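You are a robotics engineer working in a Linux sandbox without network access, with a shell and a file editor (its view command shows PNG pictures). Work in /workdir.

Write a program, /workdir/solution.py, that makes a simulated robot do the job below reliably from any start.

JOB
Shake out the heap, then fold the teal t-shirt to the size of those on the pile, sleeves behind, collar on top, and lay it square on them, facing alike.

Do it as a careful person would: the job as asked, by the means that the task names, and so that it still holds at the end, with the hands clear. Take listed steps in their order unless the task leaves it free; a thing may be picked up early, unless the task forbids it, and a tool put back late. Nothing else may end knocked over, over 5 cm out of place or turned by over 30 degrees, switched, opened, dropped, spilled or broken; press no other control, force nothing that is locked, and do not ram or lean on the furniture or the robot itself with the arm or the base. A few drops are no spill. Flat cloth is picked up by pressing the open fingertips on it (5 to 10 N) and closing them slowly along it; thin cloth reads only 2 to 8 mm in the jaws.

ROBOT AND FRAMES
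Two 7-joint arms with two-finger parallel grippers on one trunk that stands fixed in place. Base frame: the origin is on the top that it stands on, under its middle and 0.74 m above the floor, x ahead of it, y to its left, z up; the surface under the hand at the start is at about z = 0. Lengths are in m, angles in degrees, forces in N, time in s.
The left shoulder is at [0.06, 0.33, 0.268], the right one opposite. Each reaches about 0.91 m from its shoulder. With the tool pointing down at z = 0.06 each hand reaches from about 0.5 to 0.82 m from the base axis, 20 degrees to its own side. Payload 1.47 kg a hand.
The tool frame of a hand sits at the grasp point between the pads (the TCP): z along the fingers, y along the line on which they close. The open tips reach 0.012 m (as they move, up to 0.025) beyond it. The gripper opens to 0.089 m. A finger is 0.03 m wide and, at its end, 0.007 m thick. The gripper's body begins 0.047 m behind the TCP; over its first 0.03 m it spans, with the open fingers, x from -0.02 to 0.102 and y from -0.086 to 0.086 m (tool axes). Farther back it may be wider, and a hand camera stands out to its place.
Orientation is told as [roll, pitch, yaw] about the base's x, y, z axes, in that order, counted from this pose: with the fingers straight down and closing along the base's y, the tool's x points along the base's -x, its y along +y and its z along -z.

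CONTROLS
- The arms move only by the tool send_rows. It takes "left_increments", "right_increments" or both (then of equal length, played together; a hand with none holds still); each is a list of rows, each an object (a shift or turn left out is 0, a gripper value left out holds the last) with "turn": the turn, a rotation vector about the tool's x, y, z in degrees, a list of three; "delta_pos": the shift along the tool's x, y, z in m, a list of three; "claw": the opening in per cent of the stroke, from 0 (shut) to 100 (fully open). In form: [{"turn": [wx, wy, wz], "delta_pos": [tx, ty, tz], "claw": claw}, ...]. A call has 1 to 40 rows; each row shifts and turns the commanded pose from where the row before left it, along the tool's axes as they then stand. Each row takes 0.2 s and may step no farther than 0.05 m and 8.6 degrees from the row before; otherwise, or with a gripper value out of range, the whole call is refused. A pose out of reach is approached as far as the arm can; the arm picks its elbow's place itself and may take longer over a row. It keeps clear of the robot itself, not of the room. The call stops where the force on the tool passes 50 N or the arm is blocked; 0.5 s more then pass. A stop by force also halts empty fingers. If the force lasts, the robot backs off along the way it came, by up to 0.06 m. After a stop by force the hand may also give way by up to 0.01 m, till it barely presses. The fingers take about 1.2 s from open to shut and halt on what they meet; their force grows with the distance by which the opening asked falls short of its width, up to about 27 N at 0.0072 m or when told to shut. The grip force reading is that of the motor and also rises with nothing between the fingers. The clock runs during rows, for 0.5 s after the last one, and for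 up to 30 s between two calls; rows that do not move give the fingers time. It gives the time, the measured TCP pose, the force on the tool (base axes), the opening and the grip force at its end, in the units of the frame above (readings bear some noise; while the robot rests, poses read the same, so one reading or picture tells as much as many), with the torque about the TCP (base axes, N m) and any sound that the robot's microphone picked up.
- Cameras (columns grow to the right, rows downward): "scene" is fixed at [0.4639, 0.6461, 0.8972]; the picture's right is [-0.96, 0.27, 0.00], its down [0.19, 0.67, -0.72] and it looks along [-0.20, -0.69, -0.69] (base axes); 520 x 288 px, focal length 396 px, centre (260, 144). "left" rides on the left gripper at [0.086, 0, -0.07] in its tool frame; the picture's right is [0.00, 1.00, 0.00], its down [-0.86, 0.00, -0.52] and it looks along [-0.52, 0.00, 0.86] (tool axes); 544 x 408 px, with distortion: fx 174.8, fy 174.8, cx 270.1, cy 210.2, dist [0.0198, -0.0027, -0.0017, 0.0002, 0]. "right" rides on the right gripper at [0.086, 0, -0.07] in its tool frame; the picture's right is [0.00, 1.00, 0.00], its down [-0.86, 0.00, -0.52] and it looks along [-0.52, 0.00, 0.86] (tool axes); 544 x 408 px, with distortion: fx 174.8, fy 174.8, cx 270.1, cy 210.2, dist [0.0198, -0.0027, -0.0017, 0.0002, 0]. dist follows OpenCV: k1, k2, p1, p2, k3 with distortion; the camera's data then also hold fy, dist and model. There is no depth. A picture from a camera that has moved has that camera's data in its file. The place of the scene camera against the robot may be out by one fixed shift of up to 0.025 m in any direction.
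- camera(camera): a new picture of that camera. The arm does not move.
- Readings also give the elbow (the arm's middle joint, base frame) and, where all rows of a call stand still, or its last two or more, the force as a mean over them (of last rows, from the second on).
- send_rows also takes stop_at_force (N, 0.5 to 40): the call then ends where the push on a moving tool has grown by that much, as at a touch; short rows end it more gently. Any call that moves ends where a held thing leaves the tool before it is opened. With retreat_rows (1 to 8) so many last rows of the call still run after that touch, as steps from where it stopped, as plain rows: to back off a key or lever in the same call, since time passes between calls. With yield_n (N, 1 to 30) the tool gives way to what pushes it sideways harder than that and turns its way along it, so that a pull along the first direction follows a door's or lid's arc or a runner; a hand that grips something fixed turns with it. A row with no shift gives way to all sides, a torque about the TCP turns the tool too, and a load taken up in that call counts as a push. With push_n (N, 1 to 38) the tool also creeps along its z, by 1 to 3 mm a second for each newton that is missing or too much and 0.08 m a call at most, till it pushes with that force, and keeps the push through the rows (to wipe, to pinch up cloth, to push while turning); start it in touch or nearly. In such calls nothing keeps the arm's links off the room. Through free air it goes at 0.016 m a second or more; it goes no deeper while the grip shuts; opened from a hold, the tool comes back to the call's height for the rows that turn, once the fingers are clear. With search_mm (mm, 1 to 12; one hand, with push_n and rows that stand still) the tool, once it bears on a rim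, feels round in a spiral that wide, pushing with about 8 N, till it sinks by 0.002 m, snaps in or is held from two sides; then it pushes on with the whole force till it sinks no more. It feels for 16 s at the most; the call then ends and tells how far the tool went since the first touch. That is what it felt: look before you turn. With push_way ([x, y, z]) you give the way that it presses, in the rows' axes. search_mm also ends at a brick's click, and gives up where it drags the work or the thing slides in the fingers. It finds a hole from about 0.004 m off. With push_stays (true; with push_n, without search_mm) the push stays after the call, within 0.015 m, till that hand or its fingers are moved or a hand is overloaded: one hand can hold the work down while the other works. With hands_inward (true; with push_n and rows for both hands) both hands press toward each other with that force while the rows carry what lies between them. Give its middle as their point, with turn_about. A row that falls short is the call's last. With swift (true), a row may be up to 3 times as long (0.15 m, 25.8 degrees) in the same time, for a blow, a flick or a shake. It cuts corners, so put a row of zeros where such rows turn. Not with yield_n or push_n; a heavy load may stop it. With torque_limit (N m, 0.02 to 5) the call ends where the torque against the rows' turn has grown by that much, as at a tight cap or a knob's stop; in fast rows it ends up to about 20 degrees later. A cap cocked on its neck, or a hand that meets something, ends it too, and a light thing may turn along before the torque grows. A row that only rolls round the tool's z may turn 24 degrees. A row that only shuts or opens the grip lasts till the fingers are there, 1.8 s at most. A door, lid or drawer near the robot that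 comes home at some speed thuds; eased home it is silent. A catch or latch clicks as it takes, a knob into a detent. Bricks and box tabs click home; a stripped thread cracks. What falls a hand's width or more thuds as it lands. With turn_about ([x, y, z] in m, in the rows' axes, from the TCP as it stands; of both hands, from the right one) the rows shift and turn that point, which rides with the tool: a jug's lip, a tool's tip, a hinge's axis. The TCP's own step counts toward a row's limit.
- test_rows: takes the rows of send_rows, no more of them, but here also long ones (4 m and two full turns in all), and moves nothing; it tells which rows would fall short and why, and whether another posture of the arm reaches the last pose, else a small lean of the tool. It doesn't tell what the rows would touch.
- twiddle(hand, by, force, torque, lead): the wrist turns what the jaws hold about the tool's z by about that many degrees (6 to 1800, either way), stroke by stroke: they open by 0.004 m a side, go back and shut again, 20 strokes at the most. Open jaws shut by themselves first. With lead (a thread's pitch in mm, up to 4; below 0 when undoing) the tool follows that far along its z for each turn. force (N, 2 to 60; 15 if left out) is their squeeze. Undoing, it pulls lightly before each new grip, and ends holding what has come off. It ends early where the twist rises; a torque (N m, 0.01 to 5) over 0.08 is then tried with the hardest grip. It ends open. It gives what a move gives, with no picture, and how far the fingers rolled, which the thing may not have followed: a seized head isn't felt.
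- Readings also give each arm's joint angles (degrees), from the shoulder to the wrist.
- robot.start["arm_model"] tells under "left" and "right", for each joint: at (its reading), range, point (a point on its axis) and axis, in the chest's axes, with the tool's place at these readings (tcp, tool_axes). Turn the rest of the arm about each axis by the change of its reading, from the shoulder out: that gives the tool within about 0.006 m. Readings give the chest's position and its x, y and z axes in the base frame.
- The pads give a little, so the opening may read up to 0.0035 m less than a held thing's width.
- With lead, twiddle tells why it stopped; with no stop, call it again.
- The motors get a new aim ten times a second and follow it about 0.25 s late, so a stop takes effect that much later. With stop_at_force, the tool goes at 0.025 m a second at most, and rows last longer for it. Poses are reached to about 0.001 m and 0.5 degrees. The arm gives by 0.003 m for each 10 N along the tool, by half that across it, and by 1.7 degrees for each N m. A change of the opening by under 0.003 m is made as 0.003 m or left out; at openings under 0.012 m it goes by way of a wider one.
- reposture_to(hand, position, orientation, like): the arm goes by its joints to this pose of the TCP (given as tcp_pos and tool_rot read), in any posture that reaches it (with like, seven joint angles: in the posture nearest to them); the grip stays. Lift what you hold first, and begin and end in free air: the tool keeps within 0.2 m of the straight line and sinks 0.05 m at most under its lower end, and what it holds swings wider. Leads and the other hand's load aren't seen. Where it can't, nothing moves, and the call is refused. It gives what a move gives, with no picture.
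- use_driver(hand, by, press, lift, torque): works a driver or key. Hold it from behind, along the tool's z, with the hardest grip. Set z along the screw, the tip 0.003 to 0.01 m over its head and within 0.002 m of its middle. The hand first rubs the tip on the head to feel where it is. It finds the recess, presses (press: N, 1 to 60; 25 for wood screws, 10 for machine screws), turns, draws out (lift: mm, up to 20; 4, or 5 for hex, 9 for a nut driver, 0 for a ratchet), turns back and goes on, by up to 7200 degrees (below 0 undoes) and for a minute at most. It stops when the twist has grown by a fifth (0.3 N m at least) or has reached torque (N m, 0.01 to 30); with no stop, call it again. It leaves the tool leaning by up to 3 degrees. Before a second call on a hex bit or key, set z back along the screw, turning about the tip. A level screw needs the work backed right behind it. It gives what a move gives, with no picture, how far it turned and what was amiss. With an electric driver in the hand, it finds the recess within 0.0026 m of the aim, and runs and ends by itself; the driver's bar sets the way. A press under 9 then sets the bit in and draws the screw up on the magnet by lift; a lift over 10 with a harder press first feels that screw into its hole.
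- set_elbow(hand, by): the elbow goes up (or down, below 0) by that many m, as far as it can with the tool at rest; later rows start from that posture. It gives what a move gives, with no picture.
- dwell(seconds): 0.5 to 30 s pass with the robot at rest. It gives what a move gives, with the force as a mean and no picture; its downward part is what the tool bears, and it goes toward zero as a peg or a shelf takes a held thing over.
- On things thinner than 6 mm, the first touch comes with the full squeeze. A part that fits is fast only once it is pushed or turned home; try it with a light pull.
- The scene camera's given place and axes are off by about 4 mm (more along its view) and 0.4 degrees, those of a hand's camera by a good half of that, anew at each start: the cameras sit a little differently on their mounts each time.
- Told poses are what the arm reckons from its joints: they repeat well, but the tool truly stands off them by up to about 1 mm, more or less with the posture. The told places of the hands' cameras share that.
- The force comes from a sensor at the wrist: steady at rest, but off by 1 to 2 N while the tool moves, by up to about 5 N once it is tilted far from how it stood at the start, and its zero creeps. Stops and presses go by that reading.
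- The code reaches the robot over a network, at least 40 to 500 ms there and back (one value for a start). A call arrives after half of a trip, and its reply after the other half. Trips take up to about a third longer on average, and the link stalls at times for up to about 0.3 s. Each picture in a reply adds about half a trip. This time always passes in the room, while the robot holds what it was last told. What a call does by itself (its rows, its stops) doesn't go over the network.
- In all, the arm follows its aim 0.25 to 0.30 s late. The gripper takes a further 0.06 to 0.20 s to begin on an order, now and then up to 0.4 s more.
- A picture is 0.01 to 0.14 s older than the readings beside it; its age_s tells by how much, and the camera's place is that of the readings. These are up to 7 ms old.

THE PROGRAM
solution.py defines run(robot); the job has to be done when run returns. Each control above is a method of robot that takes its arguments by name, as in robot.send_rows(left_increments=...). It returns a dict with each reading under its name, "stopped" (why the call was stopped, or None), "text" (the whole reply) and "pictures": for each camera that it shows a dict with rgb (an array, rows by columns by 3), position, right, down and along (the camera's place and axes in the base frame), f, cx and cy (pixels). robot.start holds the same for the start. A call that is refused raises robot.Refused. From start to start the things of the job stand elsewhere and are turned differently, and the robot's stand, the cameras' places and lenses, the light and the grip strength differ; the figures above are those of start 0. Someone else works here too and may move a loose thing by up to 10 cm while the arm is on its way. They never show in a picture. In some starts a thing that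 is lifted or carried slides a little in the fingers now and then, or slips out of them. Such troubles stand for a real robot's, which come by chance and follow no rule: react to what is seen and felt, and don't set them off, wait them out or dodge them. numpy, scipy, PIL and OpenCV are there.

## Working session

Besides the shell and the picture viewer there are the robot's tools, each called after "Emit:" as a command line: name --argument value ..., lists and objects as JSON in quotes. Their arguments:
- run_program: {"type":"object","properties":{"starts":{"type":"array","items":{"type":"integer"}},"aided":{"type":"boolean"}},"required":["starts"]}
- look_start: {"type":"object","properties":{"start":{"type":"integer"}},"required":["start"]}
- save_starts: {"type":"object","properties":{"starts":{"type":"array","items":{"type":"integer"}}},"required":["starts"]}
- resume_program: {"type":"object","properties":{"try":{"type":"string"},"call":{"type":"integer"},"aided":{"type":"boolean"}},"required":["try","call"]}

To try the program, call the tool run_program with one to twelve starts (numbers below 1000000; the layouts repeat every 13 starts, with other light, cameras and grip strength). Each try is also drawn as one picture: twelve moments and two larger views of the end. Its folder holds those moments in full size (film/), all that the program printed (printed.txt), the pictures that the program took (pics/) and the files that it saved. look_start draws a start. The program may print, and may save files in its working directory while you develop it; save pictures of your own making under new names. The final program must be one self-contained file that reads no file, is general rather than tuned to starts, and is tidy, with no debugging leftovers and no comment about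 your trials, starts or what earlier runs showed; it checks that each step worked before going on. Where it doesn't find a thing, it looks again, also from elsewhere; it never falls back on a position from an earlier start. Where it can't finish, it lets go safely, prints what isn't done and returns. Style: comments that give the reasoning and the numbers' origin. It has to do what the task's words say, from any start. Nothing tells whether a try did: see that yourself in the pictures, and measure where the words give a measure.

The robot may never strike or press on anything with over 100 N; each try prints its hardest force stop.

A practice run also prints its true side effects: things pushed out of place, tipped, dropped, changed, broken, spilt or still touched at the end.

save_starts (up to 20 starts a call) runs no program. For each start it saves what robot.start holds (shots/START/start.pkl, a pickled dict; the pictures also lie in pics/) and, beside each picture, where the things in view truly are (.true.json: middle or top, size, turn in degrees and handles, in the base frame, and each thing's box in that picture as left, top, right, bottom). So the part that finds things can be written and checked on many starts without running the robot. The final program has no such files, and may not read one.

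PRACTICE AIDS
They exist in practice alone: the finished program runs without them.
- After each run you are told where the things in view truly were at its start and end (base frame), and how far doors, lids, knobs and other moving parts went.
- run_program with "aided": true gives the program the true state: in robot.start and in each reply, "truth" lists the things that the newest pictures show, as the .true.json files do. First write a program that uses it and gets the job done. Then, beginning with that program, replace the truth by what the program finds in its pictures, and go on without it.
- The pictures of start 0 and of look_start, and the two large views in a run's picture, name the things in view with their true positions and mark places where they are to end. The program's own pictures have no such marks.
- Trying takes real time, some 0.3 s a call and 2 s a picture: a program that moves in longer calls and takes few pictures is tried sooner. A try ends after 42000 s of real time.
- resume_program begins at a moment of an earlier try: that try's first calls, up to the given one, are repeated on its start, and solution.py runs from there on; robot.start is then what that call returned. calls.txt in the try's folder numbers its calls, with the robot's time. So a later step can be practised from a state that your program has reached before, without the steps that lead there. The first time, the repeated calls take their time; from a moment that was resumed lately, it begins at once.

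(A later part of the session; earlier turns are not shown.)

```bash
cd /workdir/dev && cat src/i_job.py
```

```text
# ---------------------------------------------------------------- the job

BEND = 0.0075       # the cloth that the bend of a crease takes up
RIDGE = 0.07        # the height of a ridge that is gathered twice with the whole stroke


class Job(Worker):
    """Shakes the shirt out, lays it flat, folds its sides under, and halves it on the way to the pile.

    Each stage first looks whether the stage before has worked, then does its part, and returns
    the next stage."""

    def __init__(self, robot):
        super().__init__(robot)
        self.turnings = 0        # since the shirt was last shaken out
        self.setbacks = 0
        # Once the shirt has been laid down by one side: the ways to its hem and to its other side.
        self.to_hem, self.to_free = None, -self.room.ahead
        self.creased = False     # whether it was then held along a crease

    # ---- shaking out

    def hang(self, cloth, tips):
        """The left hand lifts the shirt by one of tips, shakes it, and trails it along the table."""
        middle = self.middle_run()

        def option(tip, beyond):
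            grasp, out = cloth.tip_near(tip, self.inset())
            pinch = Pinch(grasp, across(out), READY, twists=ANY_TWIST, surface=0.006)
            # The shirt is 0.5 m long from corner to corner.
            top = self.spot(0.17, middle + beyond, 0.5)

            def to(point, choices=HIGH_LEANS, weight=0.2):
                return through([point], 0, (-90, 0, 90), choices, weight)

            return pinch, {"left": [
                pinch.approach(),
                through([above(0.7 * grasp + 0.3 * self.room.place(0.17, middle), 0.22)], 0, (-50, 0, 50), HIGH_LEANS, 0.3),
                to(self.spot(0.17, middle, 0.42)), to(top), Step([[top - [0, 0, 0.11], top] * 3]),
                to(self.spot(0.16, middle - 0.05, 0.27)), to(self.spot(0.15, middle - 0.29, 0.03), LOW_LEANS, 0.5)]}

        pinch, plan = self.first_with_room((option(tip, beyond) for tip in tips for beyond in (0.2, 0.14)),
                                           "lifting the shirt")
        self.take(plan, {"left": pinch})
        self.carry(plan.legs[1:4], speed=0.35)
        self.shake(plan.legs[4])
        note("hung")
        self.carry(plan.legs[5:], speed=0.3)
        note("trailed")

    def shake_out(self, cloth):
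        """Hangs the shirt from one end after another, and spreads it between the last two.

        What trails farthest behind the hand is a sleeve or a corner of the hem. Spread between a
        sleeve and the opposite corner, the shirt shows its collar and one whole side."""
        self.turnings, self.to_hem = 0, None
        # Tips at the wall are those that were held last time, and one that gave trouble is passed over.
        tips = sorted(cloth.sharpest(), key=lambda tip: self.room.depth(tip) < 0.14)[self.setbacks % 3:]
        for _ in range(4):
            if not self.body.holding:
                self.hang(cloth, tips)
            cloth = self.find_shirt((0.03, 0.3))
            if cloth is None:
                break
            end = cloth.farthest(-self.room.left)
            # From a true end it trails 0.37 m or more.
            length = np.linalg.norm(end - self.body.aim["left"][:2])
            note("length", length=length)
            if length > 0.36:
                grasp, out = cloth.tip_near(end, self.inset())
                try:
                    self.spread({"right": Pinch(grasp, across(out), twists=ANY_TWIST, surface=0.005)}, 0.47, Lay(0.3))
                    return self.flatten
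                except Missed:
                    self.misses += 1
                    self.release(["right"])
            else:
                tips = sorted(cloth.sharpest(), key=lambda tip: self.room.run(tip) < self.room.run(end) - 0.06)
                self.release()
        raise Failure("the shirt stays tangled")

    def spread(self, pinches, widest, lay, turns=None):
        """Both hands lift the shirt, pull it taut (widest apart at most), shake it and lay it down.

        turns gives a hand a turn of its own on the way."""
        body, room = self.body, self.room
        held = {h: pinches[h].point if h in pinches else body.aim[h][:2] for h in HANDS}
        width = min(widest, np.linalg.norm(held["left"] - held["right"]))
        turns = {h: wrap(heading(room.left) - heading(held["left"] - held["right"]) + (turns or {}).get(h, 0))
                 for h in HANDS}
        twists, high = (-35, 0, 35), lay.hanging + 0.035

        def place(hand, width, middle, depth, z):
            return self.spot(depth, middle + SIDES[hand] * width / 2, z)

        def laying(hand, width, middle, front):
            at, depth = partial(place, hand, width, middle), lay.held_at(front)
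            first, second, last = ([at(*point) for point in stretch] for stretch in lay.way(front))
            return [Step([[at(depth, high)]]), Step([[at(depth - 0.06 * lay.toward, high - 0.01), at(depth, high)] * 2]),
                    Step([first]), through(second, turns[hand], twists, HIGH_LEANS, 0.7, lay.pitch / 2 * room.ahead),
                    through(last, turns[hand], (-20, 0, 20), LOW_LEANS, 4, lay.pitch * room.ahead)]

        def lifting(hand, middle, front):
            top = place(hand, width, middle, lay.held_at(front), high)
            return [pinches[hand].approach() if hand in pinches else STAY,
                    through([above(0.6 * held[hand] + 0.4 * top[:2], 0.2)], 0.4 * turns[hand], twists, HIGH_LEANS, 0.3),
                    through([top], turns[hand], twists, HIGH_LEANS, 0.5),
                    *laying(hand, max(width, widest - 0.04), middle, front)]

        (middle, front), plan = self.first_with_room(((s, {h: lifting(h, *s) for h in HANDS}) for s in self.sites(lay.front)),
                                                     "spreading the shirt", body.LEAST_MARGIN)
        self.take(plan, pinches)
        self.carry(plan.legs[1:3], speed=0.3)
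        for apart in np.arange(widest, width + 0.005, -0.03):
            plan = body.search({h: [Step([[place(h, apart, middle, lay.held_at(front), high)]])] for h in HANDS})
            if plan.margin >= body.LEAST_MARGIN:
                body.move(plan.legs, speed=0.025, stop_at_force=2.5)
                break
        # Cloth that is laid down stretched would spring back into folds.
        width = np.linalg.norm((body.aim["left"] - body.aim["right"])[:2]) - 0.015
        note("stretched", width=width, site=np.round([middle, front], 3), start=lay.front)
        _, plan = self.first_with_room(((w, {h: laying(h, w, middle, front - less) for h in HANDS})
                                        for w in (width, width - 0.03) for less in (0, 0.03, 0.07)),
                                       "laying the shirt down", body.LEAST_MARGIN, -0.002)
        body.go(plan.legs[:1])
        self.shake(plan.legs[1])
        self.carry(plan.legs[2:3], speed=0.03)      # slowly, while the swinging dies down
        note("still", photos=len(pinches) == 2)
        self.carry(plan.legs[3:], speed=0.16)
        note("spread", lay="%s%+d" % ("tuck" if lay.tuck else "flip", lay.toward), pitch=[round(body.aim[h][4:] @ room.ahead) for h in HANDS])
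        self.to_free, self.creased = -lay.toward * room.ahead, False
        self.release()

    def sites(self, front):
        """Runs at which both hands might lay the shirt, each with a depth as near to front as may be."""
        room, middle = self.room, self.middle_run()
        shifts = [0, -0.035] + ([0.035] if middle + 0.3 < room.run(room.pile.corners()).min() else [])
        # The shirt has to stay in front of the post or an arm that stands between the hands.
        columns = [np.zeros(2)] + [arm.base for arm in self.body.arms.values()]
        front = min([front] + [room.depth(c) - 0.085 for c in columns if abs(room.run(c) - middle) < 0.2])
        return [(middle + shift, front - less) for less in (0, 0.02, 0.045, 0.09) for shift in shifts]

    # ---- laying it flat

    def flatten(self):
        """Takes the shirt, however it lies, one step nearer to lying face up with its sides folded under."""
        cloth = self.find_shirt()
        if cloth is None or self.room.run(cloth.centre) > self.middle_run() + 0.17:
            return self.fetch(cloth)
        self.turnings += 1
        if self.to_hem is not None and cloth.print is not None and cloth.area > 0.075 and self.turnings < 9:
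            sheet = Sheet(cloth, self.to_hem, self.to_free)
            note("sheet", cloth=cloth, frame=sheet.frame, **sheet.faults())
            if max(sheet.faults().values()) < 1:
                return self.fold_side(sheet)
        match = cloth.match(self.to_free)
        parts = match.parts
        note("match", cloth=cloth, match=match)
        face_up = cloth.print is not None
        # The outline meets a tangle's rim by up to 0.46; a true match shows its collar, and its
        # sleeve or else its side.
        known = (match.score > 0.48 and (parts["collar"] + parts["sleeve"] > 1.05 or cloth.area > OUTLINE.OPEN_AREA)
                 or cloth.area > 0.088 and parts["collar"] > 0.7 and parts["side"] > 0.55)
        # Spread by one side it covers 0.08 square metres or more, unless a part is caught in a fold.
        usable = cloth.area > (0.062 if self.to_hem is None else 0.079) and (match.score > 0.42 if face_up else known)
        if usable and self.turnings < 8:
            return self.smooth(cloth, match, face_up)
        hem = cloth.hem() if self.turnings < 3 else None
        return self.shake_out(cloth) if hem is None else self.spread_by_hem(cloth, hem)

    def spread_by_hem(self, cloth, ends):
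        """Hung from both ends of its hem, the shirt falls open, though its sleeves droop."""
        left, right = sorted(ends, key=self.room.run)
        along = unit(right - left)
        self.spread({hand: Pinch(cloth.nearest(end - 0.025 * SIDES[hand] * along, self.inset() - 0.002), across(along),
                                 twists=(0, -20, 20, -40, 40), surface=0.005) for hand, end in zip(HANDS, (left, right))},
                    0.3, Lay(OUTLINE.LENGTH - 0.03, -1))
        self.turnings, self.to_hem, self.to_free = 2, None, -self.room.left
        return self.flatten

    def smooth(self, cloth, match, face_up):
        """Hung from one shoulder and the hem's corner below it, the shirt has no part that could
        droop, so it can be laid down flat, and face up."""
        frame = match.frame
        tip = cloth.nearest(frame.at(match.side * (OUTLINE.HALF_WIDTH + 0.03), OUTLINE.LENGTH + 0.04))
        # Where the hem lies folded over on top, the fingers catch that flap, which runs mirrored.
        crease = cloth.flap_on_top(match)
        down = frame.down if crease is None else mirrored(frame.down, crease)
        note("flap", top=crease is not None)
        hem = Pinch(cloth.tip_near(tip, self.inset() - 0.003)[0], across(down), twists=(0, -20, 20, -40, 40), surface=0.005)
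        # A sleeve that will lie on top must not cover the print, so its shoulder is taken farther out.
        # The hem's flap would stay hooked over the line between the hands, if that passed beneath it.
        x, at_hem = 0.14 if crease is not None else 0.115 if face_up else 0.125, self.hand_toward(frame.down)
        outward = np.sign(match.side * frame.side @ self.room.ahead)
        self.spread({at_hem: hem, OTHER[at_hem]: Pinch(self.shoulder(cloth, frame, match.side * x), frame.side, twists=(0, -15, 15))},
                    0.37, Lay(OUTLINE.HALF_SPAN + x, outward if face_up else -outward, face_up),
                    {at_hem: heading(frame.down) - heading(down)})
        self.to_hem = -SIDES[at_hem] * self.room.left
        return self.flatten

    def hand_toward(self, way):
        return "left" if way @ self.room.left > 0 else "right"

    def shoulder(self, cloth, frame, x):
        edge = cloth.edge(frame.at(x, OUTLINE.top_edge(x)), -frame.down, 0.03)
        return cloth.nearest(edge + (self.inset() + 0.003) * frame.down, 0.016)

    # ---- folding

    def strip_width(self):
        """The width to fold to: less than the pile's, as the creases ease when the shirt is carried."""
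        return self.room.pile.width - V["narrower"]

    def fold_side(self, sheet):
        """Takes the flat shirt by both ends of a crease, and folds the side beyond it under."""
        cloth, frame, side, corner = sheet.cloth, sheet.frame, sheet.side, sheet.corner
        at_hem, half = self.hand_toward(frame.down), self.strip_width() / 2
        edge, strays = sheet.crease()
        neck, kite, tip = side * edge.local(np.array([frame.origin, cloth.print, corner.tip]))[:, 0]
        note("crease", strays=strays, neck=neck, kite=kite, tip=tip)

        def pinches(x, hem, **how):
            hem = cloth.edge(hem, frame.down, 0.04) - self.inset() * frame.down
            return {hand: Pinch(place, side * frame.side, twists=(0, -15, 15), **how)
                    for hand, place in ((at_hem, hem), (OTHER[at_hem], self.shoulder(cloth, frame, side * x)))}

        # The creases run together a little toward the hem, which must not show at the end.
        hem = corner.tip - (OUTLINE.HALF_WIDTH - half - BEND + V["taper"]) * corner.out
        if self.creased and strays < 0.012 and abs(neck - half) < 0.016 and abs(kite - half) < 0.02 and tip > 2 * half + 0.02:
            x = (3 * half - neck) / 2 + BEND
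            too_wide = side * edge.local(hem)[0] - (neck + x - 2 * V["taper"])
            self.tuck(pinches(x, hem - max(too_wide, too_wide / 2) * corner.out, one_sided=1), neck + x)
            return self.stack
        self.spread(pinches(half + BEND, hem), 0.38,
                    Lay(OUTLINE.HALF_SPAN + half + BEND, np.sign(self.to_free @ self.room.ahead), True))
        self.creased = True
        note("first crease")
        return self.flatten

    def tuck(self, pinches, width):
        """Swings the shirt's middle up about its first crease, till the second side hangs free, and
        lays it back on that side."""
        along = unit(pinches["left"].point - pinches["right"].point)
        out = across(along) * np.sign(across(along) @ self.to_free)
        high = width - V["rise"]
        back = high - 0.03

        def steps(hand):
            # The hands draw apart by a few millimetres, so that the crease between them is straight.
            start = pinches[hand].point - 0.004 * SIDES[hand] * along
            way = [(0.35 * back, 0.65 * high, 0, 0.5), (back, high, 0, 0.5), (0.055, 0.06, -15, 1), (-V["drag"], 0.014, -30, 4)]
            return [pinches[hand].approach()] + [through([above(start - gone * out, z)], 0, (0, -15, 15), LOW_LEANS, weight, pitch * out)
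                                                 for gone, z, pitch, weight in way]

        _, plan = self.first_with_room([(0, {h: steps(h) for h in HANDS})], "folding the second side")
        self.take(plan, pinches)
        self.carry(plan.legs[1:3], speed=0.14)
        note("raised", photos=True)
        self.carry(plan.legs[3:], speed=0.12)
        note("spread", lay="second", pitch=[round(self.body.aim[h][4:] @ out) for h in HANDS])
        self.to_free, self.creased = -self.to_free, False
        self.release()

    def unfold(self, cloth):
        """Lifts a badly folded strip by the ends of its first crease, so that it falls open again."""
        room, out = self.room, self.to_free
        tips = {h: cloth.farthest(unit(out - side * room.left)) for h, side in SIDES.items()}
        self.spread({h: Pinch(cloth.nearest(tip, self.inset()), out, twists=(0, -15, 15), surface=0.005) for h, tip in tips.items()},
                    0.38, Lay(OUTLINE.HALF_SPAN + self.strip_width() / 2 - 0.01, np.sign(out @ room.ahead), True))
        self.turnings = 2
        return self.flatten

    def stack(self):
        """Lifts the strip by its middle, which folds the hem behind, and lays it on the pile."""
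        depth = self.room.depth(self.body.aim["left"][:2] + 0.11 * self.to_free)
        cloth = self.find_shirt((depth - 0.13, depth + 0.13), 0.03, 0.009)
        if cloth is None or cloth.print is None:
            return self.flatten
        strip = Strip(cloth, self.to_hem)
        note("measure", width=strip.width, length=strip.length, uneven=strip.uneven, collar=strip.collar)
        if strip.length < 0.38 or strip.width > 0.25:
            return self.flatten
        faults = [abs(strip.width - self.strip_width()), strip.uneven, OUTLINE.LENGTH + 0.005 - strip.length,
                  0.025 if strip.collar is None else abs(strip.collar[0])]
        if max(faults) > (0.018 if self.body.clock() < V["patience"] else 0.03):
            return self.unfold(cloth)
        # The upper half has to cover the hem.
        self.to_pile(strip.frame, max(self.find_pile().length + V["fold"], strip.length / 2))
        return self.tidy

    # ---- onto the pile, and off it again

    def round_base(self, hand, start, end):
        """Three places on the way from start to end that keep hanging cloth off the arm's own base."""
        base = self.body.arms[hand].base
        away = np.linspace(start, end, 5)[1:-1] - base
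        return base + away * np.maximum(1, 0.25 / np.linalg.norm(away, axis=1))[:, None]

    def way_to_pile(self, hand, turn, start, fold):
        """Steps that lift the shirt at start, and lay it on the pile from its collar to its fold."""
        pile, hanging = self.room.pile, fold - RIDGE
        onward, high = pile.frame.down, pile.top + hanging + 0.045
        # The bend of the fold takes up 0.01 m.
        end = pile.frame.at(0, (pile.length - fold + 0.01) / 2 + hanging)
        # The shirt is drawn along for the last bit, which pulls its lower half straight.
        over = end - (hanging + V["pull"]) * onward
        via = self.round_base(hand, start, over)

        def to(points, z, share, pitch, weight):
            way = direction(heading(onward) + (share - 1) * turn)
            choices = pitches(way, range(-60, 31, 15), (-20, -8, 0, 8, 20))
            # A lean to the side would hang the shirt askew.
            return Step(through([above(p, z) for p in points], share * turn, (0,), choices).choices,
                        weight * (((choices @ way + pitch) / 30) ** 2 + (choices @ across(way) / 7) ** 2))

        # Fingers that point toward the collar bend the hanging shirt so that its sides stay shut.
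        pitch = V["pitch"]
        return [Step([[above(start, 0.012)]]), to([start], hanging / 2, 0, 15, 0.7), to([start], hanging + 0.035, 0, 30, 0.7),
                *(to([place], high - pile.top * (pile.outside(place) > 0.16), share, 30, 0.5)
                  for place, share in zip(via, (0.25, 0.5, 0.75))),
                to([over], high, 1, pitch, 5), Step([[above(over, high - 0.03)]]),
                to([(over + end) / 2], pile.top + hanging / 2 + 0.022, 1, pitch - 5, 3), to([end], pile.top + V["endz"], 1, pitch - 10, 3)]

    def raise_ridge(self, frame, fold):
        """Pinches up a ridge across the strip at fold and leaves it standing; gives its middle.

        A hand at each side keeps it straight, and holds each folded side to the layers above it."""
        def pinch(x, one_sided=0.0):
            return Pinch(frame.at(x, fold), -frame.down, STROKE, one_sided, surface=0.007, easy_tilt=18 if x else 3)

        options = [{h: pinch(x * side) for h, side in SIDES.items()} for x in (0.048, -0.048, 0.06, -0.06) if V["two"]]
        pinches, plan = self.first_with_room(((o, {h: [p.approach()] for h, p in o.items()})
                                              for o in options + [{h: pinch(0, 0.5)} for h in HANDS[::-1]]), "raising a ridge")
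        self.take(plan, pinches)
        note("ridge", gaps=[round(self.body.gap(h) * 1000, 1) for h in pinches], tilts=[round(self.body.aim[h][4:] @ frame.side) for h in pinches], photos=True)
        self.release()
        return np.mean([p.point for p in pinches.values()], 0)

    def to_pile(self, frame, fold):
        """Lifts the strip by a ridge across it at fold, which folds the hem behind, and lays it on the pile.

        The ridge is gathered twice, so that the fingers reach the sleeves beneath it and hold them, too."""
        body, pile = self.body, self.room.pile
        pinch = Pinch(self.raise_ridge(frame, fold), -frame.down, STROKE, 1, surface=0.009, easy_tilt=3)

        def options():
            for hand, arm in body.arms.items():
                # The wrist cannot turn all round, so the longer way may be the only one.
                swing = wrap(heading(pile.middle - arm.base) - heading(pinch.point - arm.base))
                for turn in wrap(heading(pile.frame.down) - heading(frame.down)) + np.array([0, -360, 360]):
                    if abs(turn - swing) < 240 and np.linalg.norm(pile.middle - arm.base) < 0.8:
                        # Tilted fingers would press beside the middle, and miss a sleeve.
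                        yield (hand, turn), {hand: [pinch.approach((0, -6, 6, -12, 12, -20, 20))] + self.way_to_pile(hand, turn, pinch.point, fold)}

        (hand, turn), plan = self.first_with_room(options(), "carrying the folded shirt", 1)
        self.take(plan, {hand: pinch})
        note("gathered", gap=body.gap(hand) * 1000, photos=True)
        note("leans", leans=[hand, round(turn), round(plan.legs[0][hand][-1, 4:] @ frame.side)] + [np.round([l[hand][-1, 4:] @ w, l[hand][-1, 4:] @ across(w)]).astype(int).tolist() for l, w in zip(plan.legs[2:], direction(heading(frame.down) + turn * np.array([0, 0, .25, .5, .75, 1, 1, 1, 1])).T)])
        self.carry(plan.legs[1:4], speed=0.14)
        note("lifted", photos=True)
        self.carry(plan.legs[4:8], speed=0.2)
        self.carry(plan.legs[8:9], speed=0.025)      # slowly, while the swinging dies down
        note("over pile", photos=True)
        self.carry(plan.legs[9:], speed=0.1)
        note("on pile", photos=True)
        # The ridge swells as the grip eases, and must not stay wedged in the fingers.
        self.release(slack=0.05, depth=RIDGE)

    def rub(self, place, way, opening, **movement):
        """Sets the fingers lightly on the shirt on the pile, opening apart along way, and opens them
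        fully while the hand makes movement."""
        pinch = Pinch(place, way, opening, twists=(0, -15, 15), surface=self.room.pile.top + (0.012 if movement else 0.02), easy_tilt=10)
        # This is left out where the arms cannot do it, as the next look judges the shirt anyway.
        try:
            hand, plan = self.first_with_room(((h, {h: [pinch.approach(), Step([[above(place, pinch.surface + 0.07)]])]})
                                               for h in self.hands_for(place)), "smoothing the shirt", self.body.LEAST_MARGIN)
            self.sweep(plan, {hand: pinch}, STROKE, V["press"], **movement)
            self.body.go([{hand: self.body.aim[hand][None] + [0, 0, 0.085, 0, 0, 0]}], speed=0.12)
        except Failure as failure:
            note("no stroke", why=failure)
        self.body.grip({h: READY for h in HANDS})

    def stroke(self, packet):
        """Spreads pleats out: across the neck and the chest, and toward the corners of the fold."""
        pile = self.room.pile
        frame = packet.frame if packet else Frame(pile.middle, pile.frame.down)
        ends = [((-0.048, 0.05, 90), (0.048, 0.05, 90)), ((-0.035, 0.055, 45), (0.035, 0.055, -45))][V["strokes"]]
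        for x, y, angle in ((0, -0.065, 0), (0, -0.005, 0), *ends):
            self.rub(frame.at(x, y), direction(heading(frame.side) + angle * (-1 if V["strokes"] else 1)), READY)
        note("stroked")
        return self.find_packet()

    def square_up(self, packet, slack):
        """Slides and turns the shirt on the pile till its corners lie within slack of their places."""
        for _ in range(3):
            if packet is None or max(np.linalg.norm(packet.shift), 0.13 * abs(np.radians(packet.turn))) < slack:
                break
            self.rub(packet.frame.origin, packet.frame.side, STROKE, shift=-packet.shift, turn=-packet.turn)
            note("nudged")
            packet = self.find_packet()
        return packet

    def tidy(self):
        """Smooths the shirt on the pile and squares it up. If it is not neat even then, it is folded anew."""
        def fault():
            return max(packet.faults().values()) if packet else np.inf

        # While there is time, the shirt has to keep well within the limits, as the pictures err a little.
        allowed = np.interp(self.body.clock(), [V["patience"] / 2, V["patience"]], [0.7, 1])
        last_try = self.body.clock() > V["patience"]
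        packet = self.stroke(self.square_up(self.find_packet(), 0.025))
        if 0.6 < fault() < 1.5 or last_try:
            packet = self.stroke(packet)
        if fault() < allowed + 0.2 or last_try:
            packet = self.square_up(packet, 0.008)
        if fault() < allowed and packet.off_pile() < allowed:
            note("ACCEPTED", photos=True)
            return None
        if last_try:
            raise Unfinished("the shirt lies on the pile, but not neatly")
        return self.fetch(None)

    def fetch(self, cloth):
        """Brings the shirt back between the arms: from where cloth lies, or else from the pile."""
        room, pile = self.room, self.room.pile
        goal = room.place(0.2, self.middle_run() - 0.05)
        places = [pile.middle + 0.03 * self.misses * direction(130 * self.misses)] if cloth is None else [
            cloth.nearest(cloth.centre, 0.03), cloth.nearest(goal, 0.03)]

        def option(hand, place):
            pinch = Pinch(place, room.left, READY, twists=ANY_TWIST, surface=0.008 + room.ground(place) + 0.012 * (cloth is None))
            way = [[above(place, 0.28)], [above(p, 0.3) for p in self.round_base(hand, place, goal)]]
            return (hand, pinch), {hand: [pinch.approach()] + [through(w, 0, (-60, 0, 60), HIGH_LEANS, 0.3) for w in way]
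                                   + [through([above(goal, 0.08)], 0, (-90, 0, 90), LOW_LEANS, 0.3)]}

        (hand, pinch), plan = self.first_with_room((option(h, p) for p in places for h in HANDS[::-1]), "fetching the shirt")
        self.take(plan, {hand: pinch})
        self.carry(plan.legs[1:])
        note("fetched", photos=True)
        self.release()
        return self.flatten

    # ---- from stage to stage

    def begin(self):
        self.body.grip({h: READY for h in HANDS})
        self.find_pile()
        return self.flatten

    def run(self):
        stage = self.begin
        while stage:
            # One more attempt takes about 450 s.
            if self.setbacks >= 25 or self.body.clock() > V["patience"] + 700 and stage == self.flatten:
                raise Unfinished("the shirt could not be folded and laid on the pile")
            try:
                stage = stage()
            except Missed as failure:
                note("MISSED", why=failure)
                self.misses += 1
                self.setbacks += 1
                self.let_go()
            # A shape that is too odd to be measured counts as a failed step, too.
            except (Failure, self.body.robot.Refused, ValueError, IndexError) as failure:
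                note("FAILED", why=failure, at=failure.__traceback__)
                self.setbacks += 1
                self.turnings += 2
                self.to_hem, self.to_free = None, -self.to_free
                self.let_go()
                stage = self.flatten if self.room.pile else self.begin


def run(robot):
    try:
        Job(robot).run()
    except (Unfinished, Failure) as reason:
        print(f"Not done: {reason}.")
```

```bash
cd /workdir/dev && cat src/a_geometry.py src/d_sight.py
```

```text
from collections import namedtuple
from contextlib import suppress
from functools import partial

import numpy as np
import cv2
from scipy import ndimage
from scipy.spatial.transform import Rotation

HANDS = ("left", "right")
OTHER = {"left": "right", "right": "left"}
TOOL_DOWN = np.diag([-1.0, 1.0, -1.0])   # tool axes at roll = pitch = yaw = 0
STROKE = 0.089                           # the gripper's full opening
READY = 0.04                             # the opening at which an empty hand is kept
TIP = 0.025                              # from the TCP to the tips of the shut fingers


class Failure(Exception):
    """A step that did not work; the text says which."""


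class Missed(Failure):
    """A pinch that caught no cloth, and so has left the shirt as it was."""


class Unfinished(Exception):
    """The job is given up; the text says what is not done."""


def unit(v):
    v = np.asarray(v, float)
    return v / max(np.linalg.norm(v), 1e-12)


def heading(v):
    """Direction of a horizontal vector in degrees."""
    return float(np.degrees(np.arctan2(v[1], v[0])))


def direction(degrees):
    return np.array([np.cos(np.radians(degrees)), np.sin(np.radians(degrees))])


def above(xy, z):
    return np.array([xy[0], xy[1], z])


def across(v):
    """A horizontal vector turned a quarter turn to the left."""
    return np.array([-v[1], v[0]])


def mirrored(vectors, line):
    """Horizontal vectors mirrored in the line along a unit vector."""
    return 2 * np.multiply.outer(vectors @ line, line) - vectors


def wrap(degrees):
    return (degrees + 180.0) % 360.0 - 180.0


def pose(xy, z, yaw=0.0, lean=(0.0, 0.0)):
    """A hand's pose as six numbers that can be blended linearly.

    The place is that of the fingertips, from which held cloth hangs. yaw turns the tool about
    its own axis (0: the fingers close along y and the camera is on the -x side); lean then
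    swings the fingers from straight down toward that horizontal direction, by its length in
    degrees."""
    return np.array([xy[0], xy[1], z, yaw, lean[0], lean[1]], float)


def pose_axes(poses):
    """Rotation matrices of an array of poses."""
    p = np.asarray(poses, float).reshape(-1, 6)
    zero = np.zeros(len(p))
    swing = Rotation.from_rotvec(np.stack([p[:, 5], -p[:, 4], zero], 1), degrees=True)
    twist = Rotation.from_rotvec(np.stack([zero, zero, p[:, 3]], 1), degrees=True)
    return ((swing * twist).as_matrix() @ TOOL_DOWN).reshape(np.shape(poses)[:-1] + (3, 3))


def pose_from(places, axes, near_yaw=0.0):
    """The poses that have these fingertip places and rotation matrices."""
    z = axes[..., 2]
    level = np.linalg.norm(z[..., :2], axis=-1, keepdims=True)
    poses = np.concatenate([places, 0 * level, z[..., :2] / (level + 1e-12)
                            * np.degrees(np.arctan2(level, -z[..., 2:]))], -1)
    twist = pose_axes(poses).swapaxes(-1, -2) @ axes
    yaw = np.degrees(np.arctan2(twist[..., 0, 1], twist[..., 0, 0]))
    poses[..., 3] = near_yaw + wrap(yaw - near_yaw)
    return poses


def cross(a, b):
    """np.cross over the last axis, without its overhead."""
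    return a[..., [1, 2, 0]] * b[..., [2, 0, 1]] - a[..., [2, 0, 1]] * b[..., [1, 2, 0]]


def from_segment(points, a, b):
    """Distances of points from the segment between a and b."""
    a, b = np.asarray(a, points.dtype), np.asarray(b, points.dtype)
    rel, along = points - a, b - a
    rel = rel - np.clip(rel @ along / (along @ along), 0, 1)[..., None] * along
    return np.sqrt(np.einsum("...i,...i", rel, rel))


def crossing(starts, ends):
    """The point nearest to the lines through starts and ends."""
    flats = [np.eye(len(a)) - np.outer(unit(b - a), unit(b - a)) for a, b in zip(starts, ends)]
    return np.linalg.pinv(sum(flats)) @ sum(flat @ a for flat, a in zip(flats, starts))


class Arm:
    """Kinematics of one arm, from robot.start["arm_model"], for many postures at once."""

    # Balls that cover the hand with its fingers READY (x, y, z in the tool frame, and radius):
    # flange with plug, body, linkage, camera with its stalk, the box opposite, and the fingers.
    HAND_BALLS = np.array([[0, 0.02, -0.160, 0.044], [0, -0.02, -0.160, 0.044],
                           [0, 0.02, -0.105, 0.038], [0, -0.02, -0.105, 0.038],
                           [0, 0.036, -0.055, 0.030], [0, -0.036, -0.055, 0.030],
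                           [0.086, 0, -0.078, 0.024], [0.055, 0, -0.105, 0.018],
                           [-0.038, 0, -0.085, 0.026], [-0.038, 0, -0.115, 0.026],
                           [0, 0, 0, 0.020]])
    # Radii for shoulder (3), upper arm (2), elbow (2), forearm (4), wrist (3) and last motor (2).
    LINK_RADII = np.array([0.06, 0.055, 0.055, 0.058, 0.058, 0.062, 0.055, 0.052, 0.05, 0.05, 0.045,
                           0.045, 0.045, 0.048, 0.045, 0.045])
    RADII = np.concatenate([LINK_RADII, HAND_BALLS[:, 3]]).astype(np.float32)
    # The robot keeps its arms farther from each other than their shells need, most at the shoulders.
    WIDE_RADII = RADII + np.repeat(np.float32([0.02, 0.008, 0]), [5, 8, 14])
    WRIST = len(LINK_RADII) - 3      # the balls from this one on move with the hand
    # Postures with the hand about 0.2 m over the table, 0.27, 0.35 and 0.45 m ahead of the base.
    RESTS = np.radians([[0, -40, 0, 158, 0, 62, 0], [0, -20, 0, 145, 0, 55, 0], [0, 0, 0, 120, 0, 60, 0]])

    def __init__(self, model, chest):
        self.at = np.radians(model["at"])
        self.limits = np.radians(model["range"])
        self.points = np.array(model["point"]) + chest
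        self.axes = np.array([unit(a) for a in model["axis"]])
        self.tool = Rotation.from_matrix(np.array(model["tool_axes"]).T).as_matrix()
        self.tip = np.array(model["tcp"]) + chest + TIP * self.tool[:, 2]
        self.skew = np.array([np.cross(np.eye(3), a) for a in self.axes])
        self.skew2 = self.skew @ self.skew
        self.base = self.points[0, :2]

    def forward(self, q):
        """Fingertips, tool axes, joint points and joint axes for postures q (n by 7, radians)."""
        turn = (q - self.at)[:, :, None, None]
        spin = np.eye(3) + np.sin(turn) * self.skew + (1 - np.cos(turn)) * self.skew2
        links = np.empty_like(spin)
        links[:, 0] = spin[:, 0]
        for i in range(1, 7):
            links[:, i] = links[:, i - 1] @ spin[:, i]
        steps = np.diff(np.vstack([self.points, self.tip]), axis=0)
        chain = self.points[0] + np.cumsum((links @ steps[:, :, None])[..., 0], axis=1)
        points = np.concatenate([np.broadcast_to(self.points[0], (len(q), 1, 3)), chain[:, :6]], 1)
        return chain[:, 6], links[:, 6] @ self.tool, points, (links @ self.axes[:, :, None])[..., 0]

    def correction(self, q, places, axes, free=1):
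        """The smallest step of the free joints toward fingertip places and tool axes, by damped
        least squares, and the Jacobians it rests on."""
        tip, tool, points, joint_axes = self.forward(q)
        twist = 0.5 * cross(tool.swapaxes(1, 2), axes.swapaxes(1, 2)).sum(1)
        error = np.concatenate([places - tip, twist], 1)
        jac = np.concatenate([cross(joint_axes, tip[:, None] - points), joint_axes], 2).swapaxes(1, 2) * free
        gram = jac @ jac.swapaxes(1, 2)
        step = jac.swapaxes(1, 2) @ np.linalg.solve(gram + 1e-4 * np.eye(6), error[..., None])
        return np.clip(step[..., 0], -0.5, 0.5), jac

    def follow(self, q, paths):
        """Postures along paths (n by steps by 6) from postures q, and how nimble each is.

        The robot's controller takes the smallest joint step for each row, so the same is done
        here. Nimbleness is about 0.1 in an easy posture and 0 in a singular one."""
        goals = pose_axes(paths)
        q = np.array(np.broadcast_to(q, (len(paths), 7)))
        postures, nimble = np.empty(paths.shape[:2] + (7,)), np.empty(paths.shape[:2])
        for k in range(paths.shape[1]):
            for _ in range(2):
                step, jac = self.correction(q, paths[:, k, :3], goals[:, k])
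                q = q + step
            postures[:, k] = q
            nimble[:, k] = np.sqrt(np.abs(np.linalg.det(jac @ jac.swapaxes(1, 2))))
        return postures, nimble

    def reach(self, goals, rolls):
        """Postures for the poses goals with the third joint at rolls (radians).

        They are led there from an easy posture that faces the goal, so elbow and wrist bend the
        usual way."""
        axes = pose_axes(goals)
        out = (goals[:, :3] - 0.15 * axes[:, :, 2])[:, :2] - self.base
        q = np.tile(self.RESTS[1], (len(goals), 1))
        q[:, 0] = self.axes[0, 2] * np.arctan2(out[:, 1], out[:, 0])
        tip, tool, _, _ = self.forward(q)
        starts = pose_from(tip, tool, goals[:, 3])
        q[:, 6] = np.sign(self.axes[6] @ self.tool[:, 2]) * np.radians(starts[:, 3] - goals[:, 3])
        starts[:, 3] = goals[:, 3]
        for share in (0.2, 0.4, 0.6, 0.8, 1, 1):
            between = starts + share * (goals - starts)
            q[:, [0, 2]] += (share * rolls - q[:, 2])[:, None] * [-1, 1]
            for _ in range(2):
                q = q + self.correction(q, between[:, :3], pose_axes(between), np.arange(7) != 2)[0]
        return np.radians(wrap(np.degrees(q)))

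    def balls(self, q):
        """Centres of the balls (radii: RADII) that cover the arm in postures q (... by 7)."""
        tip, tool, p, axes = self.forward(np.reshape(q, (-1, 7)))
        tcp = tip - TIP * tool[:, :, 2]
        # The forearm lies on the fifth joint's axis, which passes beside the elbow.
        root = p[:, 4] + axes[:, 4] * ((p[:, 3] - p[:, 4]) * axes[:, 4]).sum(1, keepdims=True)
        upper, fore = p[:, 2] - p[:, 1], p[:, 4] - root
        # The housings of shoulder, elbow and wrist bulge along their joints' axes, to mirrored
        # sides on the two arms (whose first axes point up and down).
        side = axes * self.axes[0, 2]
        links = [p[:, 1], p[:, 1] + 0.06 * side[:, 1], p[:, 1] + 0.28 * upper + 0.05 * side[:, 1],
                 p[:, 1] + 0.5 * upper, p[:, 1] + 0.78 * upper - 0.02 * side[:, 3],
                 p[:, 3], p[:, 3] - 0.055 * side[:, 3]]
        links += [root + fore * t for t in (0.12, 0.35, 0.56, 0.78)]
        links += [root + 0.76 * fore - 0.055 * side[:, 5], p[:, 4] - 0.062 * side[:, 5], p[:, 4]]
        links += [tcp - tool[:, :, 2] * back for back in (0.255, 0.20)]
        hand = tcp[:, None] + self.HAND_BALLS[:, :3] @ tool.swapaxes(1, 2)
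        balls = np.concatenate([np.stack(links, 1), hand], 1).astype(np.float32)
        return balls.reshape(np.shape(q)[:-1] + (-1, 3))


class Room:
    """The table and what limits the arms around it.

    Table coordinates are (depth, run): the distance from the back edge and from the left end.
    The sizes were measured in the cameras' pictures; where the table stands is found anew."""

    LENGTH, DEPTH = 1.19, 0.60
    SHELF_DEPTH, SHELF_HEIGHT = 0.30, 0.64      # with 0.05 m to spare at its edge
    # The post between the arms (ends and radius): its foot, its bracket, and the rod that
    # leans backward.
    POST = [([0, 0, 0], [0, 0, 0.05], 0.052), ([0.04, 0, 0.12], [-0.04, 0, 0.12], 0.04),
            ([-0.004, 0, 0.12], [-0.2, 0, 0.9], 0.025)]

    def __init__(self, corner, angle):
        self.corner = np.asarray(corner, float)      # back left corner
        self.angle = angle
        self.ahead = direction(angle)                # toward the wall
        self.left = across(self.ahead)
        self.pile = None

    def place(self, depth, run):
        return self.corner - depth * self.ahead - run * self.left

    def depth(self, points):
        return (self.corner - np.asarray(points)[..., :2]) @ self.ahead

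    def run(self, points):
        return (self.corner - np.asarray(points)[..., :2]) @ self.left

    def ground(self, points):
        """The height of what the shirt may lie on beneath points."""
        return self.pile.top * (self.pile.outside(points) < 0.02) if self.pile else 0

    def clearance(self, balls, radii):
        """Distances of balls from the nearest of walls, shelf, post and pile."""
        depth, z = self.depth(balls), balls[..., 2]
        # The shelf's brackets slope down to 0.04 m below it at the wall.
        out, below = depth - self.SHELF_DEPTH, self.SHELF_HEIGHT - z - np.maximum(0.04 - 0.27 * depth, 0)
        shelf = np.where((out > 0) & (below > 0), np.hypot(out, below), np.maximum(out, below))
        post = [from_segment(balls, a, b) - radius for a, b, radius in self.POST]
        pile = [self.pile.distance(balls)] if self.pile else []
        return np.minimum.reduce([depth, self.LENGTH + 0.01 - self.run(balls), shelf] + post + pile) - radii


# ---------------------------------------------------------------- seeing the table from above

CELL = 0.002                                # the size of a cell of the top view, about one pixel
CAMERA_PLACE = np.array([0.086, 0, -0.095])  # a hand camera from the fingertips, and its axes
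CAMERA_AXES = np.array([[0, 1, 0], [-0.856, 0, -0.517], [-0.517, 0, 0.856]])


def tealness(rgb):
    """Green over red: about 0.7 on the shirts, in light and shade, and under 0.2 on all else."""
    rgb = cv2.GaussianBlur(rgb, (0, 0), 0.7).astype(np.float32)
    return (rgb[..., 1] - rgb[..., 0]) / (rgb[..., 1] + 8)


def warmth(rgb):
    """Red over blue: about 0.8 on the print, 0.45 on the wooden board, near 0 on the table."""
    rgb = cv2.GaussianBlur(rgb, (0, 0), 0.7).astype(np.float32)
    return (rgb[..., 0] - rgb[..., 2]) / (rgb[..., 0] + 8)


def covered_by_arms(picture, balls, radii):
    mask = np.zeros(picture["rgb"].shape[:2], np.uint8)
    ring = np.stack([np.cos(np.arange(12) * np.pi / 6), np.sin(np.arange(12) * np.pi / 6)], 1)
    for centre, radius in zip(balls, radii):
        ray = centre - picture["position"]
        if ray @ picture["along"] < 0.2 * np.linalg.norm(ray):
            continue
        side = unit(np.cross(ray, picture["down"]))
        u, v, _ = project(picture, centre + radius * ring @ [side, unit(np.cross(ray, side))])
        outline = np.clip(np.stack([u, v], 1), -2000, 2000).astype(np.int32)
        cv2.fillPoly(mask, [cv2.convexHull(outline)], 1)
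    return mask > 0


class TopView:
    """Pictures laid onto a level plane. Rows run away from the wall, columns to the right."""

    def __init__(self, room, shots, height=0.004):
        self.room = room
        self.shots = shots
        self.origin = np.array([-0.03, -0.08])     # depth and run of the first cell
        depth, run = np.meshgrid(np.arange(-0.03, room.DEPTH + 0.06, CELL),
                                 np.arange(-0.08, room.LENGTH + 0.02, CELL), indexing="ij")
        self.xy = room.place(depth[..., None], run[..., None])
        points = np.dstack([self.xy, np.full(depth.shape, height)])
        self.rgb = np.zeros(depth.shape + (3,), np.uint8)
        self.teal = np.zeros(depth.shape, np.float32)
        self.warm = np.zeros(depth.shape, np.float32)
        self.least_teal = np.full(depth.shape, 9, np.float32)
        best = np.zeros(depth.shape)
        for picture, hidden in shots:
            rgb, seen = sample(picture, picture["rgb"], points, hidden)
            teal, warm = tealness(rgb), warmth(rgb)
            # Each cell is taken from the picture that looks down on it most steeply.
            rays = picture["position"] - points
            steep = seen * rays[..., 2] / np.linalg.norm(rays, axis=2)
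            use = steep > best
            best = np.maximum(best, steep)
            self.rgb[use], self.teal[use], self.warm[use] = rgb[use], teal[use], warm[use]
            # The print counts as cloth, and so does the blurred line around it.
            printed = ndimage.binary_dilation(ndimage.binary_erosion(warm > 0.62), iterations=4)
            self.least_teal[seen] = np.minimum(self.least_teal, np.maximum(teal, printed))[seen]
        self.seen = best > 0
        self.least_teal[~self.seen] = 0

    def cell(self, xy):
        """Row and column (not rounded) of base frame points."""
        return (np.stack([self.room.depth(xy), self.room.run(xy)], -1) - self.origin) / CELL

    def at(self, image, xy):
        rc = np.rint(self.cell(xy)).astype(int)
        return image[np.clip(rc[..., 0], 0, image.shape[0] - 1), np.clip(rc[..., 1], 0, image.shape[1] - 1)]

    def darker(self, xy, way):
        """By what share the cloth at xy (n by m by 2) is darker than 0.005 m to both sides along way."""
        light = np.log(self.rgb[..., 1] + np.float32(5))
        before, on, after = (cv2.remap(light, self.cell(xy + off * way)[..., ::-1].astype(np.float32), None, cv2.INTER_LINEAR)
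                             for off in (-0.005, 0, 0.005))
        return np.minimum(before, after) - on

    def cloth_parts(self, without=False):
        """The patches of cloth, the largest first, each with the share of wood around it."""
        labels, count = ndimage.label(ndimage.binary_opening((self.least_teal > 0.33) & ~np.asarray(without)))
        bare = self.seen & (self.teal < 0.25)
        wood = self.warm > np.median(self.warm[bare]) + 0.17
        sizes = np.bincount(labels.ravel(), minlength=count + 1)[1:] * CELL ** 2
        parts = []
        for k in np.argsort(-sizes)[:np.sum(sizes > 0.006)]:
            mask = ndimage.binary_fill_holes(labels == k + 1)
            ring = ndimage.binary_dilation(mask, iterations=6) & ~mask & bare
            parts.append((mask, wood[ring].sum() / max(ring.sum(), 1)))
        return parts


class Eyes:
    """Takes the hand cameras to where they see a stretch of the table."""

    def __init__(self, body):
        self.body = body
        self.lens = {h: body.robot.start["pictures"][h] for h in HANDS}
        self.blind = {h: own_gripper(self.lens[h]) for h in HANDS}

    def shot(self, hand):
        """A picture, and the pixels in it that the robot itself covers."""
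        picture = self.body.picture(hand)
        own = Arm.WRIST
        balls = np.vstack([self.body.balls(OTHER[hand]), self.body.balls(hand)[:own]])
        radii = np.concatenate([Arm.RADII, Arm.RADII[:own]]) + 0.005
        return picture, self.blind[hand] | covered_by_arms(picture, balls, radii)

    def drawbacks(self, hand, poses, points, worth=25):
        """For each pose, a cost for seeing points on the table aslant, and for missing them (all: worth)."""
        targets, costs = np.column_stack([points, np.zeros(len(points))]), []
        for place, tool in zip(poses[:, :3], pose_axes(poses)):
            camera = place + tool @ CAMERA_PLACE
            right, down, along = CAMERA_AXES @ tool.T
            u, v, seen = project({**self.lens[hand], "position": camera, "right": right,
                                  "down": down, "along": along}, targets)
            seen[seen] = ~self.blind[hand][v[seen].astype(int), u[seen].astype(int)]
            slant = np.linalg.norm(targets[:, :2] - camera[:2], axis=1) / camera[2]
            costs.append(worth * (1 - seen.mean()) + 3 * slant.mean())
        return np.array(costs)

    def viewpoints(self, hand, points, roam, worth=25):
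        """A step to poses from which points are seen, from at most roam beside their middle."""
        room = self.body.room
        centres = [points.mean(0) + roam * (a * room.ahead + b * room.left) for a in (-1, 0, 1) for b in (-1, 0, 1)]
        goals = np.array([pose(c, z, yaw, -tilt * direction(yaw))
                          for c in centres for z in (0.30, 0.37) for tilt in (0, 7, 14, 28)
                          for yaw in room.angle + np.arange(-180, 180, 45)])
        goals[:, :3] -= pose_axes(goals) @ CAMERA_PLACE
        costs = self.drawbacks(hand, goals, points, worth)
        # The arm may not be able to turn the hand every way, so the best of each yaw are kept.
        order = (np.argsort(costs.reshape(-1, 8), axis=0)[:12] * 8 + np.arange(8)).ravel()
        return Step(goals[order], costs[order])

    def sidestep(self, hand, points):
        """A step of 0.1 m to a second view of points. The hand does not turn, so that the camera's
        error on its mount is the same in both views and drops out of a height."""
        goals = self.body.aim[hand] + np.array([pose(0.1 * direction(d), 0) for d in range(0, 360, 30)])
        return Step(goals[:, None, :3], self.drawbacks(hand, goals, points))
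```

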